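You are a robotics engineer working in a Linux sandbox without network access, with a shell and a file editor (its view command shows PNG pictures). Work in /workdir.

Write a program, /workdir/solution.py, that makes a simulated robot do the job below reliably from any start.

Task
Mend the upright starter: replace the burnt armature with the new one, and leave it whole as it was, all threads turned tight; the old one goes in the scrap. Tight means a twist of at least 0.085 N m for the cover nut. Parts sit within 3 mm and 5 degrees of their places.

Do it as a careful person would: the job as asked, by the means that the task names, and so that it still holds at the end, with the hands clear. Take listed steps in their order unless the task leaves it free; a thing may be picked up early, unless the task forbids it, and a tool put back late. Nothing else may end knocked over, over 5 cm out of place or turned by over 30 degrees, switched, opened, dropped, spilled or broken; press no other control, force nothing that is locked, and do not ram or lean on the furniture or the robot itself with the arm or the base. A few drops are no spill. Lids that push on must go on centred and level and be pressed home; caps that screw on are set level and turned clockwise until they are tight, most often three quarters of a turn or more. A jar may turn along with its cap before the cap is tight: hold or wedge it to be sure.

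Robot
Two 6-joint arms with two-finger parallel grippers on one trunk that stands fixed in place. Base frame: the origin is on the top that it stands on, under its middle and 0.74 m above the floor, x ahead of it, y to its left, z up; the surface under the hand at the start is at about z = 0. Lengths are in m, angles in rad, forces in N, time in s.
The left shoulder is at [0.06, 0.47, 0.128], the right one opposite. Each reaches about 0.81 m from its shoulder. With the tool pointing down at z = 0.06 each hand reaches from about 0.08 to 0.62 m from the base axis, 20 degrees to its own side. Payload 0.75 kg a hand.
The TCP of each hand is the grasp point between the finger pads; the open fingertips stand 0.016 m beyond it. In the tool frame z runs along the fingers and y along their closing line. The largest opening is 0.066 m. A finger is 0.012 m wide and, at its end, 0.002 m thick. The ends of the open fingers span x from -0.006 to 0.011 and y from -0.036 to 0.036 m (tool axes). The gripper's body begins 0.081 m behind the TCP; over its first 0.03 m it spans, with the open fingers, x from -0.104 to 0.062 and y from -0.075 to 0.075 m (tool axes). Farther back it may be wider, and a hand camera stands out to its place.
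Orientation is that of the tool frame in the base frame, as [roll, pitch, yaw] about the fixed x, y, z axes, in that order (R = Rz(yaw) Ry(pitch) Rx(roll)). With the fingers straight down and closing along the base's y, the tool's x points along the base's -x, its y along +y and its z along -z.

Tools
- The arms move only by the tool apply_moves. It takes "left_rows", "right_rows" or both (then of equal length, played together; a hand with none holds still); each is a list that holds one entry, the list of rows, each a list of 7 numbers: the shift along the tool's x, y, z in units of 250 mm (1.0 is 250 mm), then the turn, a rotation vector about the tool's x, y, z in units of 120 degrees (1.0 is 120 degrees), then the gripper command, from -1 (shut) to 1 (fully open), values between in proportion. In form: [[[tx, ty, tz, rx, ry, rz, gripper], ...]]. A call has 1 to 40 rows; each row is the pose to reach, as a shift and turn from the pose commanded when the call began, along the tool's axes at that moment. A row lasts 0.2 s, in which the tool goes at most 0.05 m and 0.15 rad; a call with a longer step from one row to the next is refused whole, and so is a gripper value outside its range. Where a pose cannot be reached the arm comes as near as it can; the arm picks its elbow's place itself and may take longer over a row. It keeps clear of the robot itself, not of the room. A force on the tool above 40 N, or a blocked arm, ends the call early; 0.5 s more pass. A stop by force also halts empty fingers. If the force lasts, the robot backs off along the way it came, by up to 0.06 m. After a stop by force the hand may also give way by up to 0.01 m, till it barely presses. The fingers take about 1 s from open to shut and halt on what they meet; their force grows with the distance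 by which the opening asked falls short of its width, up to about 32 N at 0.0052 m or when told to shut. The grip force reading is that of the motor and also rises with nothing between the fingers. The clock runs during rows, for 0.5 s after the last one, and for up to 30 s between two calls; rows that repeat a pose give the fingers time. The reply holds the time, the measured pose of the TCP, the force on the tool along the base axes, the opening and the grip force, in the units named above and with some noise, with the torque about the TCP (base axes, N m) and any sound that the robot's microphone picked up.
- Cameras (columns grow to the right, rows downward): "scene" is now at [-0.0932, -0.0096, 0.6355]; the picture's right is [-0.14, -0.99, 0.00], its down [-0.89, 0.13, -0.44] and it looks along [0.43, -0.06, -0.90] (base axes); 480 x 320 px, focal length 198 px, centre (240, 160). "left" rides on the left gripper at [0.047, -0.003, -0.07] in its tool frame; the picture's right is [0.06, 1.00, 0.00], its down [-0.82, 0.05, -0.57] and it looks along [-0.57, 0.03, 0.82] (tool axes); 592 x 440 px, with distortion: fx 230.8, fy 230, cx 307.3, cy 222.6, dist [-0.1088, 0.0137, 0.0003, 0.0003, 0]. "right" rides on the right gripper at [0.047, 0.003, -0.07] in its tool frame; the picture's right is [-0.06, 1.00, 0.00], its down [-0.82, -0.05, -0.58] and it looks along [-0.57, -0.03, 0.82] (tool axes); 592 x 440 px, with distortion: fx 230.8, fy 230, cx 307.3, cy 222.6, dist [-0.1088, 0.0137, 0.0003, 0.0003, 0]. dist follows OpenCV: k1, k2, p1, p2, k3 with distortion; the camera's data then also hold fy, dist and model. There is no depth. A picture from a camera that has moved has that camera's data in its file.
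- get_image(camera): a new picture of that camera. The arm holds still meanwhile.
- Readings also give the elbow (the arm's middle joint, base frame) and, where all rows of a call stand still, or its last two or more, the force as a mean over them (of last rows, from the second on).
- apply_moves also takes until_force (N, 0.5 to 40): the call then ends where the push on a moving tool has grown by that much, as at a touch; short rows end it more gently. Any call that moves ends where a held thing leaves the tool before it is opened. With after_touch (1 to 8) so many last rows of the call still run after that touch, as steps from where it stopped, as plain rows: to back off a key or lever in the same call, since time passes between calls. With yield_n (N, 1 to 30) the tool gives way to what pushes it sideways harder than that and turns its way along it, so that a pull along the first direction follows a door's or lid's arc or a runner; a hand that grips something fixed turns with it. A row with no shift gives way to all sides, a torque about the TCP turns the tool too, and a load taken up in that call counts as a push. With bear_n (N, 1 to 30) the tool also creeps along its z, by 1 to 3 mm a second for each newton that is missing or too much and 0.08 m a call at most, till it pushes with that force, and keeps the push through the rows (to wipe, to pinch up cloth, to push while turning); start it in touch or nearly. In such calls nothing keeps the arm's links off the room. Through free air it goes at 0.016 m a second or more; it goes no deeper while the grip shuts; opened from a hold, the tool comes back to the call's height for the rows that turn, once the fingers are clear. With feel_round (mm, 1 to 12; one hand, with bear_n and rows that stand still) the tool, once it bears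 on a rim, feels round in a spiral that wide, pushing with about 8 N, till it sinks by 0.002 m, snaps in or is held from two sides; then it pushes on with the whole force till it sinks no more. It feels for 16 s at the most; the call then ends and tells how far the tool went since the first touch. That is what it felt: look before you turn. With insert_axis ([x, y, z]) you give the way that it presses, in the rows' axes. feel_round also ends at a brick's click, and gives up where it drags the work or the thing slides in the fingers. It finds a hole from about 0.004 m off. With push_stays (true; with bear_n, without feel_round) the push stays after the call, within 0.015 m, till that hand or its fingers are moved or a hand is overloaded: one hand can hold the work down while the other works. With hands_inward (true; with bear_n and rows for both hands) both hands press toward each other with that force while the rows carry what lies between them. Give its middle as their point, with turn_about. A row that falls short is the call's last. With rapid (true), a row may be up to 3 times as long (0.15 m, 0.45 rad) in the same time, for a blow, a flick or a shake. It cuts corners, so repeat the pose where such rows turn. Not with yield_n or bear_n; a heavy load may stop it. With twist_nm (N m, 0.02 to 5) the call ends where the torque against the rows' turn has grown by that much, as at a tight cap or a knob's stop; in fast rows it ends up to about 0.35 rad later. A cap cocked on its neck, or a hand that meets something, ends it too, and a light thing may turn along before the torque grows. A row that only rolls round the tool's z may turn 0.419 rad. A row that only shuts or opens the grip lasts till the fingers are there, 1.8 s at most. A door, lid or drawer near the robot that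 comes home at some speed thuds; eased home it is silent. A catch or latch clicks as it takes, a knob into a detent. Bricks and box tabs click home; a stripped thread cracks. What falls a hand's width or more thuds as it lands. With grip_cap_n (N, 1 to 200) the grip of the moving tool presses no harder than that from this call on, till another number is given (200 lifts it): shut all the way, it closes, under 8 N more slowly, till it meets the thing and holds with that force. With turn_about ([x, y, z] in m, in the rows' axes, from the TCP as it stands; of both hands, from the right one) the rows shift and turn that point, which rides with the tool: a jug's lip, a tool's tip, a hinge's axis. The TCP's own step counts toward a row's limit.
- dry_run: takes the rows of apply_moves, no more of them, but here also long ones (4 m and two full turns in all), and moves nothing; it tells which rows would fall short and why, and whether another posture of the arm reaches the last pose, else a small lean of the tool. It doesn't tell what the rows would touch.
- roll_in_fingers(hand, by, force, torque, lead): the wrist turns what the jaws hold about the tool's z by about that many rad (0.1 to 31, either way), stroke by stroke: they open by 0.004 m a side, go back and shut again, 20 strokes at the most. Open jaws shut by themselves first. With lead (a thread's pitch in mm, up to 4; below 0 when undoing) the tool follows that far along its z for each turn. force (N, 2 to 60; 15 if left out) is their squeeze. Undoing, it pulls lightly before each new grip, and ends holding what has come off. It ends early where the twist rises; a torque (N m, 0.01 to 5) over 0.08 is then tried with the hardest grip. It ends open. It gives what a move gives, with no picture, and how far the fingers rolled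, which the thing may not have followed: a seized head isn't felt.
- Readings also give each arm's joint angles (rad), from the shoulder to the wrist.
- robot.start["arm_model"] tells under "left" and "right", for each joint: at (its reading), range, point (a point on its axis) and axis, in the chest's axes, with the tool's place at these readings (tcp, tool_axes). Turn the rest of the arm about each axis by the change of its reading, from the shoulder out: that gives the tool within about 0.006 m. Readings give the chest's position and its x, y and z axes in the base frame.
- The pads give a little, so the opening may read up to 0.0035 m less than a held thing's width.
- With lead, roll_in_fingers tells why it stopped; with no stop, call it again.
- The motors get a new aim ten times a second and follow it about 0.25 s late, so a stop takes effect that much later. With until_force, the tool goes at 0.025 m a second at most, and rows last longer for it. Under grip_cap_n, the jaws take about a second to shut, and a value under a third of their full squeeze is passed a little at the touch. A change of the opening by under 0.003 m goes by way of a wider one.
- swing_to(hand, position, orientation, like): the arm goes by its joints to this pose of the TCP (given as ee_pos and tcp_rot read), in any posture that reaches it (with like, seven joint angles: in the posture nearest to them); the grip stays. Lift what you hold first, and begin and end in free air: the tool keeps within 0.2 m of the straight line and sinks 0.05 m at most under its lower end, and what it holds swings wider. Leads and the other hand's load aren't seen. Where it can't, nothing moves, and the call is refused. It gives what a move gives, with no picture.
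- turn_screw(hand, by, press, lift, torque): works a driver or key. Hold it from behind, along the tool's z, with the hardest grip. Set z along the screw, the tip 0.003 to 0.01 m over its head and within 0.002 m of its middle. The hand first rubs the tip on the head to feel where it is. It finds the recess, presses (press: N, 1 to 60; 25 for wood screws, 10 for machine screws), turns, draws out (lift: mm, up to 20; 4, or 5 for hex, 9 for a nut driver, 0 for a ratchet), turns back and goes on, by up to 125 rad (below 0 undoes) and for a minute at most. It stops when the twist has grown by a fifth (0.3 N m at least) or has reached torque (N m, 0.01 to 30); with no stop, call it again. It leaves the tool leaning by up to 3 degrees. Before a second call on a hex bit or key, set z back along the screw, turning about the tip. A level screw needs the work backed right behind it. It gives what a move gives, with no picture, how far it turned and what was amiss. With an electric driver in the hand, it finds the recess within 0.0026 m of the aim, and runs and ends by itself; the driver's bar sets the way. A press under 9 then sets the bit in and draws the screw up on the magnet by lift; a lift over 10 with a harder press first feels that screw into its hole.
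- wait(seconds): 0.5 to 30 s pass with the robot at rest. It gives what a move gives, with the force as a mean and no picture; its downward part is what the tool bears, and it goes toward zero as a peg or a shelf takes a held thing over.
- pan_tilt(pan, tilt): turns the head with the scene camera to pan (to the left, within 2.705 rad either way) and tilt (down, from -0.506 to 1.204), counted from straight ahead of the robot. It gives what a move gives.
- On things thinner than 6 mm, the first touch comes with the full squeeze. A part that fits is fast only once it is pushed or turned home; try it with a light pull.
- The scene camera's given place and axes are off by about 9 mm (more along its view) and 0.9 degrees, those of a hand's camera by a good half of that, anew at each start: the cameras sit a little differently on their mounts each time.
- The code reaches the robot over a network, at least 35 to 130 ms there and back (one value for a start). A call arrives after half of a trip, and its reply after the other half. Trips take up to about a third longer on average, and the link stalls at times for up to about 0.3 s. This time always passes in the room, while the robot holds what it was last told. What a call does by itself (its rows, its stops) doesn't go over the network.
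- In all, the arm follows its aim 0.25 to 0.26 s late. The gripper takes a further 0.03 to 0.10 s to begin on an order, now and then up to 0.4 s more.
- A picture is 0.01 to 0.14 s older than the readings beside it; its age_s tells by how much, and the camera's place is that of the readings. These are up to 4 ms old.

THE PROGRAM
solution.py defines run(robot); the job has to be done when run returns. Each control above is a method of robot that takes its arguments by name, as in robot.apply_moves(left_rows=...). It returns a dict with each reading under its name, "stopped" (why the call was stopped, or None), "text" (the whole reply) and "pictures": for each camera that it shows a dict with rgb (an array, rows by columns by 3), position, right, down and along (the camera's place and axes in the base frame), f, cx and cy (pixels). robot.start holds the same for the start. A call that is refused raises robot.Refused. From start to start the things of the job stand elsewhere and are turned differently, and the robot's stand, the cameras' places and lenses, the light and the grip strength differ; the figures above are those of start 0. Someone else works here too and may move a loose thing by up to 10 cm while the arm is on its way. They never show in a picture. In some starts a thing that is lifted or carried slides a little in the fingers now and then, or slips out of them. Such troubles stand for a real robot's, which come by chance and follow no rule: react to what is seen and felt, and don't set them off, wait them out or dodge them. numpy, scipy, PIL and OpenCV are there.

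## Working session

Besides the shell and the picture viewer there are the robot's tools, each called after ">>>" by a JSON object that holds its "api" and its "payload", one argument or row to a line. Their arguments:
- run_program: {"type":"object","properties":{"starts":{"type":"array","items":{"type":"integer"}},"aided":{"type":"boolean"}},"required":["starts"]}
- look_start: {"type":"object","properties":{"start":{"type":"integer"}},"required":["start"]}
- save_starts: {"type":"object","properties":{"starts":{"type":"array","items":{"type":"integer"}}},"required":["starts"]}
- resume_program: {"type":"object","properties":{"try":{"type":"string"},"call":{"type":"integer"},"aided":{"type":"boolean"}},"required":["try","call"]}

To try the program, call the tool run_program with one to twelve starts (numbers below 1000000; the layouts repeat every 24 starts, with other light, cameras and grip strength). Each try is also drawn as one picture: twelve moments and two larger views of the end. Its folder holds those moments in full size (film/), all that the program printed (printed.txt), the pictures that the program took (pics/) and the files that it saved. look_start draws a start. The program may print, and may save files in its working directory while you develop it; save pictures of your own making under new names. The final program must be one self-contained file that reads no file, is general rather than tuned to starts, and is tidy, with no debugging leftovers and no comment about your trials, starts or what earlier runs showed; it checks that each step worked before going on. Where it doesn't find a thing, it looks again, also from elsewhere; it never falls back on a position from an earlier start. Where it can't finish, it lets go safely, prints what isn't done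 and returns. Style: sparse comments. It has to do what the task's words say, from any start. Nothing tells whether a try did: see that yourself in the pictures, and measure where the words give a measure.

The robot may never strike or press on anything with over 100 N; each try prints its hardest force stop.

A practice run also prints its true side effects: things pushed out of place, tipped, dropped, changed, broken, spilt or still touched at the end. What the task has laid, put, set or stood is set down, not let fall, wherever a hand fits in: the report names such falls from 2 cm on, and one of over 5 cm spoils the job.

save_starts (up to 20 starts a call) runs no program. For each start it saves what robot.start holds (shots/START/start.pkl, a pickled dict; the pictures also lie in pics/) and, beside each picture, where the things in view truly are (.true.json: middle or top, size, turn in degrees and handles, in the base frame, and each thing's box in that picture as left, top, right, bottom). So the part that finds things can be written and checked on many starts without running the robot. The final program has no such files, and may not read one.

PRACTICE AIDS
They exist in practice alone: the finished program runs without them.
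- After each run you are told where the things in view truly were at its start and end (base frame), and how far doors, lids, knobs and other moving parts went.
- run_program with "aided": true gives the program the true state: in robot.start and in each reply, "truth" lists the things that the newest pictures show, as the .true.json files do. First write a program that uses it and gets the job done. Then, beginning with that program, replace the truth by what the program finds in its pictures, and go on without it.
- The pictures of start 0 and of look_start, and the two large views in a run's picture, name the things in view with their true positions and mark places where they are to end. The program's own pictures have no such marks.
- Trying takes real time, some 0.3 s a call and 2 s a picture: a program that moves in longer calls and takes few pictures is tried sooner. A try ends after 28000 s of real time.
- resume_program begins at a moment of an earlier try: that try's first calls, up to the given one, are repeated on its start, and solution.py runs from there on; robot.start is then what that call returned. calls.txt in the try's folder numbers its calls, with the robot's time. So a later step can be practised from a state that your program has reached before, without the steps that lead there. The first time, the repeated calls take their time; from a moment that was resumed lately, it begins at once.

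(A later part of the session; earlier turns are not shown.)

>>> {"api": "run_program", "payload": {
  "starts": [120,121,122,123,124,125,126,127,128,129,130,131]
}}

```text
start 120: the program ran to its end; ended at 1122 s after 550 calls; force stops 0; side effects: none; picture: runs/034_start120/film.png
truly, at the start (base frame, m): starter housing middle [0.208, 0.123, 0.079], turned -69.0 degrees; starter can middle [0.208, 0.123, 0.086], turned -69.0 degrees; new armature middle [0.35, 0.058, 0.018], turned 170.0 degrees; brush plate middle [0.208, 0.123, 0.118], turned -69.0 degrees; starter end cover middle [0.208, 0.123, 0.134], turned -69.0 degrees; cover nut middle [0.196, 0.155, 0.152], turned -69.0 degrees; cover nut middle [0.221, 0.09, 0.152], turned -69.0 degrees; scrap top [0.275, -0.336, 0.004], turned -81.0 degrees; armature block middle [0.193, -0.132, 0.02], turned -69.0 degrees; starter leaflet middle [0.48, 0.024, 0.133], turned -89.0 degrees; scrap tray middle [0.275, -0.336, 0.018], turned -81.0 degrees; pressure plate middle [0.363, 0.435, 0.032], turned -80.0 degrees; steel plate middle [0.223, 0.435, 0.021], turned -94.0 degrees; ribbed plate rest middle [0.293, 0.505, 0.01], turned -90.0 degrees
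truly, at the end (base frame, m): starter housing middle [0.208, 0.123, 0.079], turned -69.0 degrees; starter can middle [0.208, 0.123, 0.086], turned -69.0 degrees; brush plate middle [0.208, 0.123, 0.118], turned -69.0 degrees; starter end cover middle [0.208, 0.123, 0.134], turned -69.0 degrees; cover nut middle [0.196, 0.156, 0.152], turned 53.0 degrees; cover nut middle [0.221, 0.09, 0.152], turned -4.0 degrees; burnt armature middle [0.282, -0.33, 0.022], turned -160.0 degrees; scrap top [0.275, -0.336, 0.004], turned -81.0 degrees; pressure plate middle [0.363, 0.435, 0.032], turned -80.0 degrees; steel plate middle [0.223, 0.435, 0.021], turned -94.0 degrees; ribbed plate rest middle [0.293, 0.505, 0.01], turned -90.0 degrees; steel plate middle [0.363, 0.575, 0.021], turned -78.0 degrees; scrap tray middle [0.275, -0.336, 0.018], turned -81.0 degrees; steel plate middle [0.223, 0.575, 0.021], turned -83.0 degrees

start 121: the program ran to its end; ended at 1453 s after 731 calls; force stops 0; side effects: none; picture: runs/034_start121/film.png
truly, at the start (base frame, m): starter housing middle [0.34, -0.01, 0.079], turned -75.0 degrees; starter can middle [0.34, -0.01, 0.086], turned -75.0 degrees; new armature middle [0.137, -0.053, 0.018], turned 46.0 degrees; brush plate middle [0.34, -0.01, 0.118], turned -75.0 degrees; starter end cover middle [0.34, -0.01, 0.134], turned -75.0 degrees; cover nut middle [0.331, 0.024, 0.152], turned -75.0 degrees; cover nut middle [0.349, -0.044, 0.152], turned -75.0 degrees; scrap top [0.246, -0.384, 0.004], turned -78.0 degrees; armature block middle [0.22, -0.192, 0.02], turned -107.0 degrees; scrap tray middle [0.246, -0.384, 0.018], turned -78.0 degrees; starter leaflet middle [0.593, -0.009, 0.133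], turned -92.0 degrees; steel plate middle [0.273, 0.385, 0.021], turned -94.0 degrees; pressure plate middle [0.413, 0.385, 0.032], turned -80.0 degrees
truly, at the end (base frame, m): starter housing middle [0.34, -0.01, 0.079], turned -75.0 degrees; starter can middle [0.34, -0.01, 0.086], turned -76.0 degrees; brush plate middle [0.34, -0.009, 0.118], turned -75.0 degrees; starter end cover middle [0.341, -0.01, 0.134], turned -75.0 degrees; cover nut middle [0.331, 0.024, 0.152], turned 108.0 degrees; cover nut middle [0.349, -0.044, 0.152], turned 79.0 degrees; burnt armature middle [0.253, -0.39, 0.022], turned 0.0 degrees; scrap top [0.246, -0.385, 0.004], turned -78.0 degrees; steel plate middle [0.273, 0.385, 0.021], turned -94.0 degrees; pressure plate middle [0.413, 0.385, 0.032], turned -80.0 degrees; steel plate middle [0.273, 0.525, 0.021], turned -83.0 degrees; ribbed plate rest middle [0.343, 0.455, 0.01], turned -90.0 degrees; steel plate middle [0.413, 0.525, 0.021], turned -78.0 degrees; scrap tray middle [0.246, -0.385, 0.018], turned -78.0 degrees; clutch basket middle [0.278, 0.71, 0.048], turned -90.0 degrees; armature block middle [0.22, -0.192, 0.02], turned -107.0 degrees

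start 122: the program ran to its end; ended at 1546 s after 791 calls; force stops 0; side effects: none; picture: runs/034_start122/film.png
truly, at the start (base frame, m): starter housing middle [0.313, 0.008, 0.079], turned -101.0 degrees; starter can middle [0.313, 0.008, 0.086], turned -101.0 degrees; new armature middle [0.144, -0.057, 0.018], turned 138.0 degrees; brush plate middle [0.313, 0.008, 0.118], turned -101.0 degrees; starter end cover middle [0.313, 0.008, 0.134], turned -101.0 degrees; cover nut middle [0.32, 0.042, 0.152], turned -101.0 degrees; cover nut middle [0.307, -0.027, 0.152], turned -101.0 degrees; scrap top [0.139, -0.241, 0.004], turned -79.0 degrees; armature block middle [0.331, -0.171, 0.02], turned -79.0 degrees; scrap tray middle [0.139, -0.241, 0.018], turned -79.0 degrees; starter leaflet middle [0.573, -0.004, 0.133], turned -78.0 degrees; steel plate middle [0.273, 0.385, 0.021], turned -94.0 degrees; pressure plate middle [0.413, 0.385, 0.032], turned -80.0 degrees
truly, at the end (base frame, m): starter housing middle [0.313, 0.008, 0.079], turned -101.0 degrees; starter can middle [0.313, 0.008, 0.086], turned -101.0 degrees; brush plate middle [0.313, 0.008, 0.118], turned -101.0 degrees; starter end cover middle [0.314, 0.008, 0.134], turned -101.0 degrees; cover nut middle [0.32, 0.042, 0.152], turned 41.0 degrees; cover nut middle [0.307, -0.027, 0.152], turned 3.0 degrees; burnt armature middle [0.136, -0.219, 0.022], turned 11.0 degrees; scrap top [0.14, -0.238, 0.004], turned -79.0 degrees; steel plate middle [0.273, 0.385, 0.021], turned -94.0 degrees; pressure plate middle [0.413, 0.385, 0.032], turned -80.0 degrees; ribbed plate rest middle [0.343, 0.455, 0.01], turned -90.0 degrees; steel plate middle [0.413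, 0.525, 0.021], turned -78.0 degrees; armature block middle [0.331, -0.171, 0.02], turned -79.0 degrees

start 123: the program ran to its end; ended at 1533 s after 840 calls; force stops 0; side effects: none; picture: runs/034_start123/film.png
truly, at the start (base frame, m): starter housing middle [0.334, 0.027, 0.079], turned -90.0 degrees; starter can middle [0.334, 0.027, 0.086], turned -90.0 degrees; new armature middle [0.124, -0.129, 0.018], turned 168.0 degrees; brush plate middle [0.334, 0.027, 0.118], turned -90.0 degrees; starter end cover middle [0.334, 0.027, 0.134], turned -90.0 degrees; cover nut middle [0.333, 0.062, 0.152], turned -90.0 degrees; cover nut middle [0.334, -0.008, 0.152], turned -90.0 degrees; scrap top [0.207, -0.302, 0.004], turned -111.0 degrees; armature block middle [0.34, -0.14, 0.02], turned -90.0 degrees; scrap tray middle [0.207, -0.302, 0.018], turned -111.0 degrees; starter leaflet middle [0.592, -0.116, 0.133], turned -102.0 degrees; steel plate middle [0.273, 0.385, 0.021], turned -94.0 degrees; pressure plate middle [0.413, 0.385, 0.032], turned -80.0 degrees
truly, at the end (base frame, m): starter housing middle [0.334, 0.027, 0.079], turned -90.0 degrees; starter can middle [0.334, 0.027, 0.086], turned -90.0 degrees; brush plate middle [0.334, 0.026, 0.118], turned -90.0 degrees; starter end cover middle [0.335, 0.027, 0.134], turned -90.0 degrees; cover nut middle [0.334, 0.062, 0.152], turned 129.0 degrees; cover nut middle [0.334, -0.008, 0.152], turned -20.0 degrees; burnt armature middle [0.208, -0.299, 0.022], turned -20.0 degrees; scrap top [0.207, -0.302, 0.004], turned -111.0 degrees; steel plate middle [0.273, 0.385, 0.021], turned -94.0 degrees; pressure plate middle [0.413, 0.385, 0.032], turned -80.0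 degrees; steel plate middle [0.273, 0.525, 0.021], turned -83.0 degrees; ribbed plate rest middle [0.343, 0.455, 0.01], turned -90.0 degrees; steel plate middle [0.413, 0.525, 0.021], turned -78.0 degrees; scrap tray middle [0.207, -0.302, 0.018], turned -111.0 degrees; clutch basket middle [0.278, 0.71, 0.048], turned -90.0 degrees

start 124: the program ran to its end; ended at 1285 s after 646 calls; force stops 0; side effects: none; picture: runs/034_start124/film.png
truly, at the start (base frame, m): starter housing middle [0.331, -0.016, 0.079], turned -89.0 degrees; starter can middle [0.331, -0.016, 0.086], turned -89.0 degrees; new armature middle [0.212, -0.016, 0.018], turned 159.0 degrees; brush plate middle [0.331, -0.016, 0.118], turned -89.0 degrees; starter end cover middle [0.331, -0.016, 0.134], turned -89.0 degrees; cover nut middle [0.331, 0.019, 0.152], turned -89.0 degrees; cover nut middle [0.332, -0.051, 0.152], turned -89.0 degrees; scrap top [0.373, -0.351, 0.004], turned -73.0 degrees; scrap tray middle [0.373, -0.351, 0.018], turned -73.0 degrees; armature block middle [0.184, -0.183, 0.02], turned -79.0 degrees; starter leaflet middle [0.621, 0.001, 0.133], turned -89.0 degrees; steel plate middle [0.273, 0.385, 0.021], turned -94.0 degrees; pressure plate middle [0.413, 0.385, 0.032], turned -80.0 degrees
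truly, at the end (base frame, m): starter housing middle [0.331, -0.015, 0.079], turned -89.0 degrees; starter can middle [0.331, -0.016, 0.086], turned -90.0 degrees; brush plate middle [0.332, -0.016, 0.118], turned -89.0 degrees; starter end cover middle [0.331, -0.015, 0.134], turned -89.0 degrees; cover nut middle [0.331, 0.02, 0.152], turned 98.0 degrees; cover nut middle [0.332, -0.05, 0.152], turned 97.0 degrees; burnt armature middle [0.377, -0.35, 0.022], turned 4.0 degrees; scrap top [0.373, -0.352, 0.004], turned -73.0 degrees; steel plate middle [0.273, 0.385, 0.021], turned -94.0 degrees; pressure plate middle [0.413, 0.385, 0.032], turned -80.0 degrees; steel plate middle [0.273, 0.525, 0.021], turned -83.0 degrees; ribbed plate rest middle [0.343, 0.455, 0.01], turned -90.0 degrees; steel plate middle [0.413, 0.525, 0.021], turned -78.0 degrees; scrap tray middle [0.373, -0.352, 0.018], turned -73.0 degrees; clutch basket middle [0.278, 0.71, 0.048], turned -90.0 degrees

start 125: the program ran to its end; ended at 1217 s after 609 calls; force stops 0; side effects: none; picture: runs/034_start125/film.png
truly, at the start (base frame, m): starter housing middle [0.2, 0.008, 0.079], turned -91.0 degrees; starter can middle [0.2, 0.008, 0.086], turned -91.0 degrees; new armature middle [0.07, -0.127, 0.018], turned 109.0 degrees; brush plate middle [0.2, 0.008, 0.118], turned -91.0 degrees; starter end cover middle [0.2, 0.008, 0.134], turned -91.0 degrees; scrap top [0.28, -0.367, 0.004], turned -66.0 degrees; steel plate middle [0.363, 0.475, 0.021], turned -78.0 degrees; steel plate middle [0.223, 0.475, 0.021], turned -83.0 degrees; scrap tray middle [0.28, -0.367, 0.018], turned -66.0 degrees; ribbed plate rest middle [0.293, 0.405, 0.01], turned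 -90.0 degrees; pressure plate middle [0.363, 0.335, 0.032], turned -80.0 degrees; steel plate middle [0.223, 0.335, 0.021], turned -94.0 degrees; clutch basket middle [0.228, 0.66, 0.048], turned -90.0 degrees; armature block middle [0.226, -0.16, 0.02], turned -95.0 degrees; spring and bolt board middle [0.382, 0.66, 0.013], turned -90.0 degrees; starter leaflet middle [0.431, -0.034, 0.133], turned -86.0 degrees
truly, at the end (base frame, m): starter housing middle [0.2, 0.008, 0.079], turned -91.0 degrees; starter can middle [0.2, 0.008, 0.086], turned -91.0 degrees; brush plate middle [0.2, 0.007, 0.118], turned -91.0 degrees; starter end cover middle [0.2, 0.008, 0.134], turned -91.0 degrees; cover nut middle [0.201, 0.043, 0.152], turned -15.0 degrees; burnt armature middle [0.285, -0.364, 0.022], turned -169.0 degrees; scrap top [0.28, -0.367, 0.004], turned -66.0 degrees; steel plate middle [0.363, 0.475, 0.021], turned -78.0 degrees; pressure plate middle [0.363, 0.335, 0.032], turned -80.0 degrees; steel plate middle [0.223, 0.475, 0.021], turned -83.0 degrees; ribbed plate rest middle [0.293, 0.405, 0.01], turned -90.0 degrees; scrap tray middle [0.28, -0.367, 0.018], turned -66.0 degrees; steel plate middle [0.223, 0.335, 0.021], turned -94.0 degrees; clutch basket middle [0.228, 0.66, 0.048], turned -90.0 degrees; spring and bolt board middle [0.382, 0.66, 0.013], turned -90.0 degrees; clutch leaflet middle [0.579, 0.66, 0.133], turned -90.0 degrees

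start 126: the program ran to its end; ended at 1317 s after 677 calls; force stops 0; side effects: none; picture: runs/034_start126/film.png
truly, at the start (base frame, m): starter housing middle [0.348, 0.058, 0.079], turned -113.0 degrees; starter can middle [0.348, 0.058, 0.086], turned -113.0 degrees; new armature middle [0.436, -0.093, 0.018], turned 154.0 degrees; brush plate middle [0.348, 0.058, 0.118], turned -113.0 degrees; starter end cover middle [0.348, 0.058, 0.134], turned -113.0 degrees; cover nut middle [0.362, 0.09, 0.152], turned -113.0 degrees; cover nut middle [0.334, 0.026, 0.152], turned -113.0 degrees; scrap top [0.274, -0.356, 0.004], turned -120.0 degrees; armature block middle [0.238, -0.171, 0.02], turned -81.0 degrees; scrap tray middle [0.274, -0.356, 0.018], turned -120.0 degrees; starter leaflet middle [0.56, -0.133, 0.133], turned -87.0 degrees; steel plate middle [0.273, 0.385, 0.021], turned -94.0 degrees; pressure plate middle [0.413, 0.385, 0.032], turned -80.0 degrees
truly, at the end (base frame, m): starter housing middle [0.348, 0.058, 0.079], turned -113.0 degrees; starter can middle [0.347, 0.059, 0.086], turned -113.0 degrees; brush plate middle [0.348, 0.059, 0.118], turned -114.0 degrees; starter end cover middle [0.348, 0.059, 0.134], turned -114.0 degrees; cover nut middle [0.361, 0.09, 0.152], turned 44.0 degrees; cover nut middle [0.334, 0.026, 0.152], turned -16.0 degrees; burnt armature middle [0.284, -0.348, 0.022], turned 162.0 degrees; scrap top [0.275, -0.354, 0.004], turned -120.0 degrees; steel plate middle [0.273, 0.385, 0.021], turned -94.0 degrees; pressure plate middle [0.413, 0.385, 0.032], turned -80.0 degrees; steel plate middle [0.273, 0.525, 0.021], turned -83.0 degrees; ribbed plate rest middle [0.343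, 0.455, 0.01], turned -90.0 degrees; steel plate middle [0.413, 0.525, 0.021], turned -78.0 degrees; scrap tray middle [0.275, -0.354, 0.018], turned -120.0 degrees; clutch basket middle [0.278, 0.71, 0.048], turned -90.0 degrees

start 127: the program ran to its end; ended at 1319 s after 690 calls; force stops 0; side effects: none; picture: runs/034_start127/film.png
truly, at the start (base frame, m): starter housing middle [0.345, -0.008, 0.079], turned -79.0 degrees; starter can middle [0.345, -0.008, 0.086], turned -79.0 degrees; new armature middle [0.17, 0.087, 0.018], turned -149.0 degrees; brush plate middle [0.345, -0.008, 0.118], turned -79.0 degrees; starter end cover middle [0.345, -0.008, 0.134], turned -79.0 degrees; cover nut middle [0.338, 0.026, 0.152], turned -79.0 degrees; cover nut middle [0.352, -0.043, 0.152], turned -79.0 degrees; scrap top [0.35, -0.311, 0.004], turned -121.0 degrees; armature block middle [0.217, -0.112, 0.02], turned -94.0 degrees; scrap tray middle [0.35, -0.311, 0.018], turned -121.0 degrees; starter leaflet middle [0.598, 0.047, 0.133], turned -97.0 degrees; steel plate middle [0.273, 0.385, 0.021], turned -94.0 degrees; pressure plate middle [0.413, 0.385, 0.032], turned -80.0 degrees
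truly, at the end (base frame, m): starter housing middle [0.345, -0.008, 0.079], turned -79.0 degrees; starter can middle [0.345, -0.008, 0.086], turned -79.0 degrees; brush plate middle [0.346, -0.008, 0.118], turned -79.0 degrees; starter end cover middle [0.346, -0.008, 0.134], turned -79.0 degrees; cover nut middle [0.339, 0.026, 0.152], turned 100.0 degrees; cover nut middle [0.352, -0.043, 0.152], turned -75.0 degrees; burnt armature middle [0.349, -0.312, 0.022], turned -32.0 degrees; scrap top [0.35, -0.311, 0.004], turned -121.0 degrees; steel plate middle [0.273, 0.385, 0.021], turned -94.0 degrees; pressure plate middle [0.413, 0.385, 0.032], turned -80.0 degrees; steel plate middle [0.273, 0.525, 0.021], turned -83.0 degrees; ribbed plate rest middle [0.343, 0.455, 0.01], turned -90.0 degrees; steel plate middle [0.413, 0.525, 0.021], turned -78.0 degrees; scrap tray middle [0.35, -0.311, 0.018], turned -121.0 degrees; clutch basket middle [0.278, 0.71, 0.048], turned -90.0 degrees

start 128: the program ran to its end; ended at 1203 s after 614 calls; force stops 0; side effects: none; picture: runs/034_start128/film.png
truly, at the start (base frame, m): starter housing middle [0.218, 0.111, 0.079], turned -132.0 degrees; starter can middle [0.218, 0.111, 0.086], turned -132.0 degrees; new armature middle [0.222, -0.056, 0.018], turned 88.0 degrees; brush plate middle [0.218, 0.111, 0.118], turned -132.0 degrees; starter end cover middle [0.218, 0.111, 0.134], turned -132.0 degrees; cover nut middle [0.242, 0.137, 0.152], turned -132.0 degrees; cover nut middle [0.195, 0.085, 0.152], turned -132.0 degrees; scrap top [0.296, -0.318, 0.004], turned -112.0 degrees; armature block middle [0.38, -0.095, 0.02], turned -102.0 degrees; steel plate middle [0.273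, 0.385, 0.021], turned -94.0 degrees; pressure plate middle [0.413, 0.385, 0.032], turned -80.0 degrees; scrap tray middle [0.296, -0.318, 0.018], turned -112.0 degrees; starter leaflet middle [0.602, -0.006, 0.133], turned -100.0 degrees; ribbed plate rest middle [0.343, 0.455, 0.01], turned -90.0 degrees; steel plate middle [0.273, 0.525, 0.021], turned -83.0 degrees
truly, at the end (base frame, m): starter housing middle [0.218, 0.111, 0.079], turned -133.0 degrees; starter can middle [0.217, 0.112, 0.086], turned -133.0 degrees; brush plate middle [0.217, 0.112, 0.118], turned -133.0 degrees; starter end cover middle [0.217, 0.112, 0.134], turned -133.0 degrees; cover nut middle [0.241, 0.137, 0.152], turned 24.0 degrees; cover nut middle [0.194, 0.086, 0.152], turned -21.0 degrees; burnt armature middle [0.293, -0.307, 0.022], turned 173.0 degrees; scrap top [0.297, -0.316, 0.004], turned -112.0 degrees; steel plate middle [0.273, 0.385, 0.021], turned -94.0 degrees; pressure plate middle [0.413, 0.385, 0.032], turned -80.0 degrees; steel plate middle [0.273, 0.525, 0.021], turned -83.0 degrees; ribbed plate rest middle [0.343, 0.455, 0.01], turned -90.0 degrees; steel plate middle [0.413, 0.525, 0.021], turned -78.0 degrees; scrap tray middle [0.297, -0.316, 0.018], turned -112.0 degrees; clutch basket middle [0.278, 0.71, 0.048], turned -90.0 degrees

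start 129: the program ran to its end; ended at 1293 s after 665 calls; force stops 0; side effects: none; picture: runs/034_start129/film.png
truly, at the start (base frame, m): starter housing middle [0.187, 0.029, 0.079], turned -61.0 degrees; starter can middle [0.187, 0.029, 0.086], turned -61.0 degrees; new armature middle [0.365, 0.074, 0.018], turned -66.0 degrees; brush plate middle [0.187, 0.029, 0.118], turned -61.0 degrees; starter end cover middle [0.187, 0.029, 0.134], turned -61.0 degrees; cover nut middle [0.17, 0.06, 0.152], turned -61.0 degrees; cover nut middle [0.205, -0.001, 0.152], turned -61.0 degrees; scrap top [0.244, -0.4, 0.004], turned -88.0 degrees; armature block middle [0.173, -0.174, 0.02], turned -80.0 degrees; scrap tray middle [0.244, -0.4, 0.018], turned -88.0 degrees; starter leaflet middle [0.579, -0.057, 0.133], turned -78.0 degrees; steel plate middle [0.273, 0.385, 0.021], turned -94.0 degrees; pressure plate middle [0.413, 0.385, 0.032], turned -80.0 degrees
truly, at the end (base frame, m): starter housing middle [0.187, 0.029, 0.079], turned -61.0 degrees; starter can middle [0.187, 0.029, 0.086], turned -61.0 degrees; brush plate middle [0.186, 0.029, 0.118], turned -61.0 degrees; starter end cover middle [0.187, 0.029, 0.134], turned -61.0 degrees; cover nut middle [0.17, 0.06, 0.152], turned -177.0 degrees; cover nut middle [0.205, -0.001, 0.152], turned 160.0 degrees; burnt armature middle [0.245, -0.401, 0.022], turned 171.0 degrees; scrap top [0.244, -0.401, 0.004], turned -88.0 degrees; steel plate middle [0.273, 0.385, 0.021], turned -94.0 degrees; pressure plate middle [0.413, 0.385, 0.032], turned -80.0 degrees; steel plate middle [0.273, 0.525, 0.021], turned -83.0 degrees; ribbed plate rest middle [0.343, 0.455, 0.01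], turned -90.0 degrees; steel plate middle [0.413, 0.525, 0.021], turned -78.0 degrees; scrap tray middle [0.244, -0.401, 0.018], turned -88.0 degrees; clutch basket middle [0.278, 0.71, 0.048], turned -90.0 degrees

start 130: the program ran to its end; ended at 1205 s after 602 calls; force stops 0; side effects: none; picture: runs/034_start130/film.png
truly, at the start (base frame, m): starter housing middle [0.197, 0.046, 0.079], turned -62.0 degrees; starter can middle [0.197, 0.046, 0.086], turned -62.0 degrees; new armature middle [0.347, -0.092, 0.018], turned 5.0 degrees; brush plate middle [0.197, 0.046, 0.118], turned -62.0 degrees; starter end cover middle [0.197, 0.046, 0.134], turned -62.0 degrees; cover nut middle [0.181, 0.077, 0.152], turned -62.0 degrees; cover nut middle [0.213, 0.015, 0.152], turned -62.0 degrees; scrap top [0.229, -0.356, 0.004], turned -71.0 degrees; armature block middle [0.22, -0.142, 0.02], turned -88.0 degrees; starter leaflet middle [0.493, -0.054, 0.133], turned -89.0 degrees; scrap tray middle [0.229, -0.356, 0.018], turned -71.0 degrees; steel plate middle [0.273, 0.435, 0.021], turned -94.0 degrees
truly, at the end (base frame, m): starter housing middle [0.197, 0.046, 0.079], turned -62.0 degrees; starter can middle [0.197, 0.046, 0.086], turned -63.0 degrees; brush plate middle [0.197, 0.046, 0.118], turned -62.0 degrees; starter end cover middle [0.197, 0.046, 0.134], turned -63.0 degrees; cover nut middle [0.181, 0.077, 0.152], turned 25.0 degrees; cover nut middle [0.213, 0.015, 0.152], turned -32.0 degrees; burnt armature middle [0.231, -0.361, 0.022], turned -172.0 degrees; scrap top [0.229, -0.357, 0.004], turned -71.0 degrees; steel plate middle [0.273, 0.435, 0.021], turned -94.0 degrees; pressure plate middle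 [0.413, 0.435, 0.032], turned -80.0 degrees; ribbed plate rest middle [0.343, 0.505, 0.01], turned -90.0 degrees; steel plate middle [0.273, 0.575, 0.021], turned -83.0 degrees; scrap tray middle [0.229, -0.357, 0.018], turned -71.0 degrees; steel plate middle [0.413, 0.575, 0.021], turned -78.0 degrees

start 131: the program ran to its end; ended at 1275 s after 648 calls; force stops 0; side effects: none; picture: runs/034_start131/film.png
truly, at the start (base frame, m): starter housing middle [0.319, 0.06, 0.079], turned -91.0 degrees; starter can middle [0.319, 0.06, 0.086], turned -91.0 degrees; new armature middle [0.149, -0.003, 0.018], turned -76.0 degrees; brush plate middle [0.319, 0.06, 0.118], turned -91.0 degrees; starter end cover middle [0.319, 0.06, 0.134], turned -91.0 degrees; cover nut middle [0.32, 0.095, 0.152], turned -91.0 degrees; cover nut middle [0.319, 0.025, 0.152], turned -91.0 degrees; scrap top [0.143, -0.264, 0.004], turned -83.0 degrees; armature block middle [0.304, -0.189, 0.02], turned -104.0 degrees; starter leaflet middle [0.556, 0.089, 0.133], turned -89.0 degrees; scrap tray middle [0.143, -0.264, 0.018], turned -83.0 degrees; steel plate middle [0.273, 0.385, 0.021], turned -94.0 degrees; pressure plate middle [0.413, 0.385, 0.032], turned -80.0 degrees; ribbed plate rest middle [0.343, 0.455, 0.01], turned -90.0 degrees
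truly, at the end (base frame, m): starter housing middle [0.319, 0.06, 0.079], turned -91.0 degrees; starter can middle [0.319, 0.06, 0.086], turned -91.0 degrees; brush plate middle [0.319, 0.059, 0.118], turned -91.0 degrees; starter end cover middle [0.318, 0.059, 0.134], turned -91.0 degrees; cover nut middle [0.32, 0.095, 0.152], turned 114.0 degrees; cover nut middle [0.319, 0.025, 0.152], turned 145.0 degrees; burnt armature middle [0.145, -0.271, 0.022], turned 6.0 degrees; scrap top [0.143, -0.264, 0.004], turned -83.0 degrees; steel plate middle [0.273, 0.385, 0.021], turned -94.0 degrees; pressure plate middle [0.413, 0.385, 0.032], turned -80.0 degrees; steel plate middle [0.273, 0.525, 0.021], turned -83.0 degrees; ribbed plate rest middle [0.343, 0.455, 0.01], turned -90.0 degrees; steel plate middle [0.413, 0.525, 0.021], turned -78.0 degrees; armature block middle [0.304, -0.189, 0.02], turned -104.0 degrees; clutch basket middle [0.278, 0.71, 0.048], turned -90.0 degrees; scrap tray middle [0.143, -0.264, 0.018], turned -83.0 degrees
```

```bash
cd /workdir/runs; for d in 034_start*; do echo "== $d: $(wc -c < $d/printed.txt) bytes printed"; cat $d/printed.txt | head; done; ls 034_start125; ls 034_start125/film
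```

```text
== 034_start120: 0 bytes printed
== 034_start121: 0 bytes printed
== 034_start122: 0 bytes printed
== 034_start123: 0 bytes printed
== 034_start124: 0 bytes printed
== 034_start125: 0 bytes printed
== 034_start126: 0 bytes printed
== 034_start127: 0 bytes printed
== 034_start128: 0 bytes printed
== 034_start129: 0 bytes printed
== 034_start130: 0 bytes printed
== 034_start131: 0 bytes printed
calls.txt
film
film.png
pics
printed.txt
solution.py
00_0s.png
01_33s.png
02_88s.png
03_130s.png
04_184s.png
05_291s.png
06_404s.png
07_636s.png
08_746s.png
09_876s.png
10_1080s.png
11_1217s.png
```

View /workdir/runs/034_start125/film.png

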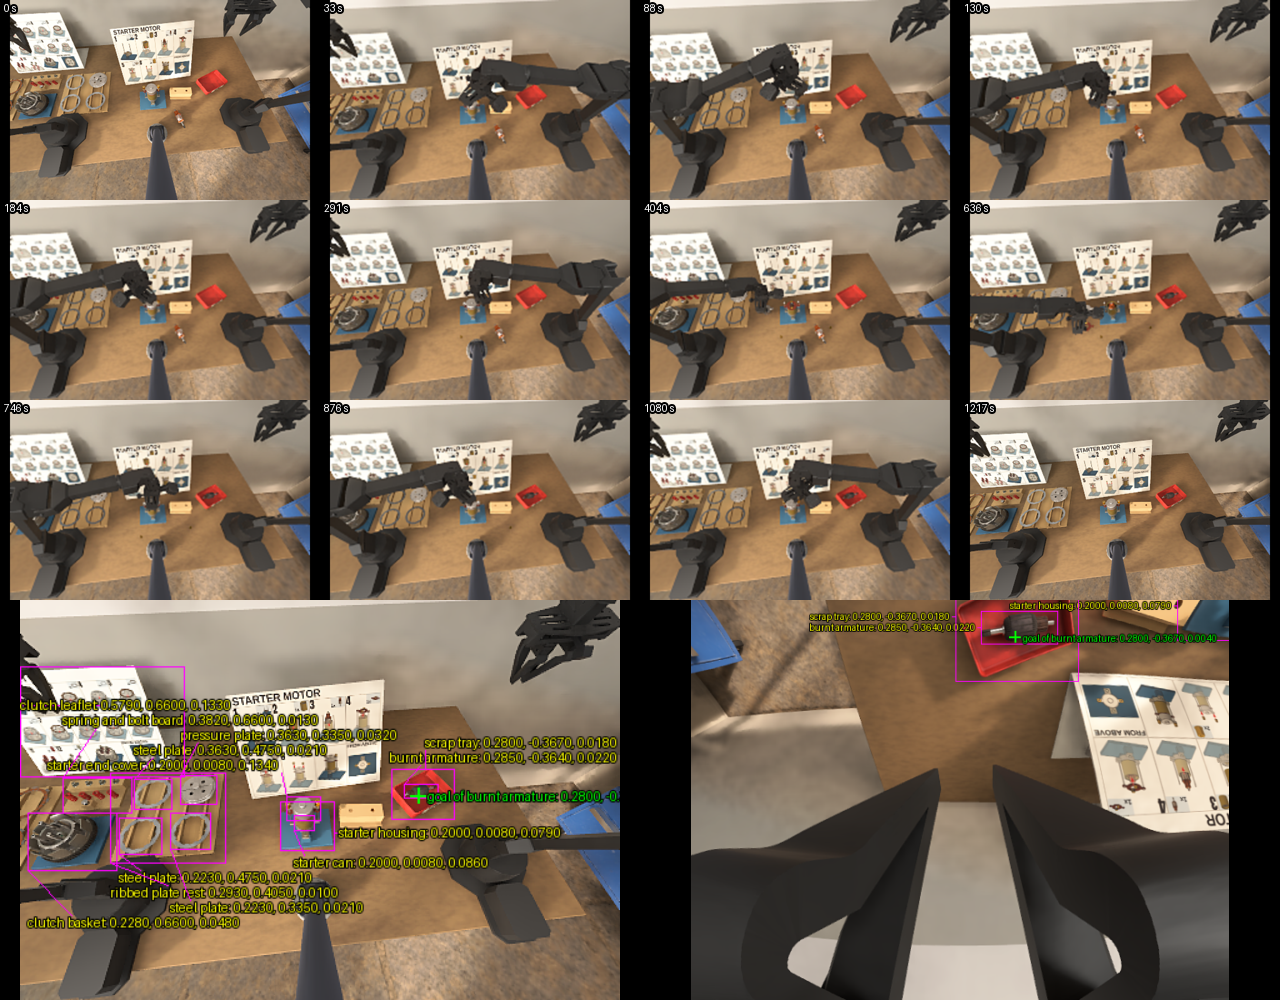

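```bash
cd /workdir/runs/034_start125; ls pics | tail -20; tail -30 calls.txt | cut -c1-220
```

```text
519_right.json
519_right.png
523_right.json
523_right.png
525_right.json
525_right.png
583_right.json
583_right.png
585_right.json
585_right.png
612_right.json
612_right.png
616_left.json
616_left.png
643_left.json
643_left.png
646_right.json
646_right.png
666_right.json
666_right.png
580 1168.1 s apply_moves
581 1169.2 s apply_moves
582 1170.2 s apply_moves
583 1171.4 s apply_moves
584 1173.1 s apply_moves
585 1173.2 s get_image
586 1179.1 s apply_moves
587 1184.2 s apply_moves
588 1184.3 s get_image
589 1186.8 s apply_moves
590 1188.2 s apply_moves
591 1189.6 s apply_moves
592 1190.9 s apply_moves
593 1192.3 s apply_moves
594 1193.7 s apply_moves
595 1195.2 s apply_moves
596 1196.2 s apply_moves
597 1197.6 s apply_moves
598 1198.7 s apply_moves
599 1199.7 s apply_moves
600 1201.0 s apply_moves
601 1202.6 s apply_moves
602 1203.8 s apply_moves
603 1204.9 s apply_moves
604 1205.9 s apply_moves
605 1207.0 s apply_moves
606 1208.8 s apply_moves
607 1208.8 s get_image
608 1211.4 s apply_moves
609 1216.6 s apply_moves
```

```bash
cd /workdir/runs; python - <<'E'
import glob,os,cv2,numpy as np
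tiles=[]
for d in sorted(glob.glob('034_start*')):
    ps=sorted(glob.glob(d+'/pics/*.png'),key=lambda p:int(os.path.basename(p).split('_')[0]))
    ps=[p for p in ps if 'scene' not in p]
    im=cv2.imread(ps[-1])
    im=cv2.resize(im[40:380,96:496],(400,340))
    cv2.putText(im,d[9:]+' '+os.path.basename(ps[-1]),(5,18),0,0.55,(0,255,0),2)
    tiles.append(im)
cv2.imwrite('/workdir/tmp/last034.png',np.vstack([np.hstack(tiles[i:i+4]) for i in (0,4,8)]))
E
sed -n '/^def run/,$p' /workdir/solution.py; grep -n "def \(mend\|job\|tighten\|screw_on\|fasten\|final\|inspect\)" /workdir/solution.py
```

```text
def run(robot):
    job = Job(robot)
    steps = [("find the starter and its parts", job.survey), *job.steps()]
    try:
        while steps:
            job.persist(*steps[0][1:])
            steps.pop(0)
    except Exception as trouble:
        print(f"Stopped: {trouble}. Not done: {'; '.join(map(first, steps))}.")
        with suppress(Exception):
            job.recover()
    job.withdraw()
1540:    def inspect(self, part):
1945:    def tighten(self, nuts):
```

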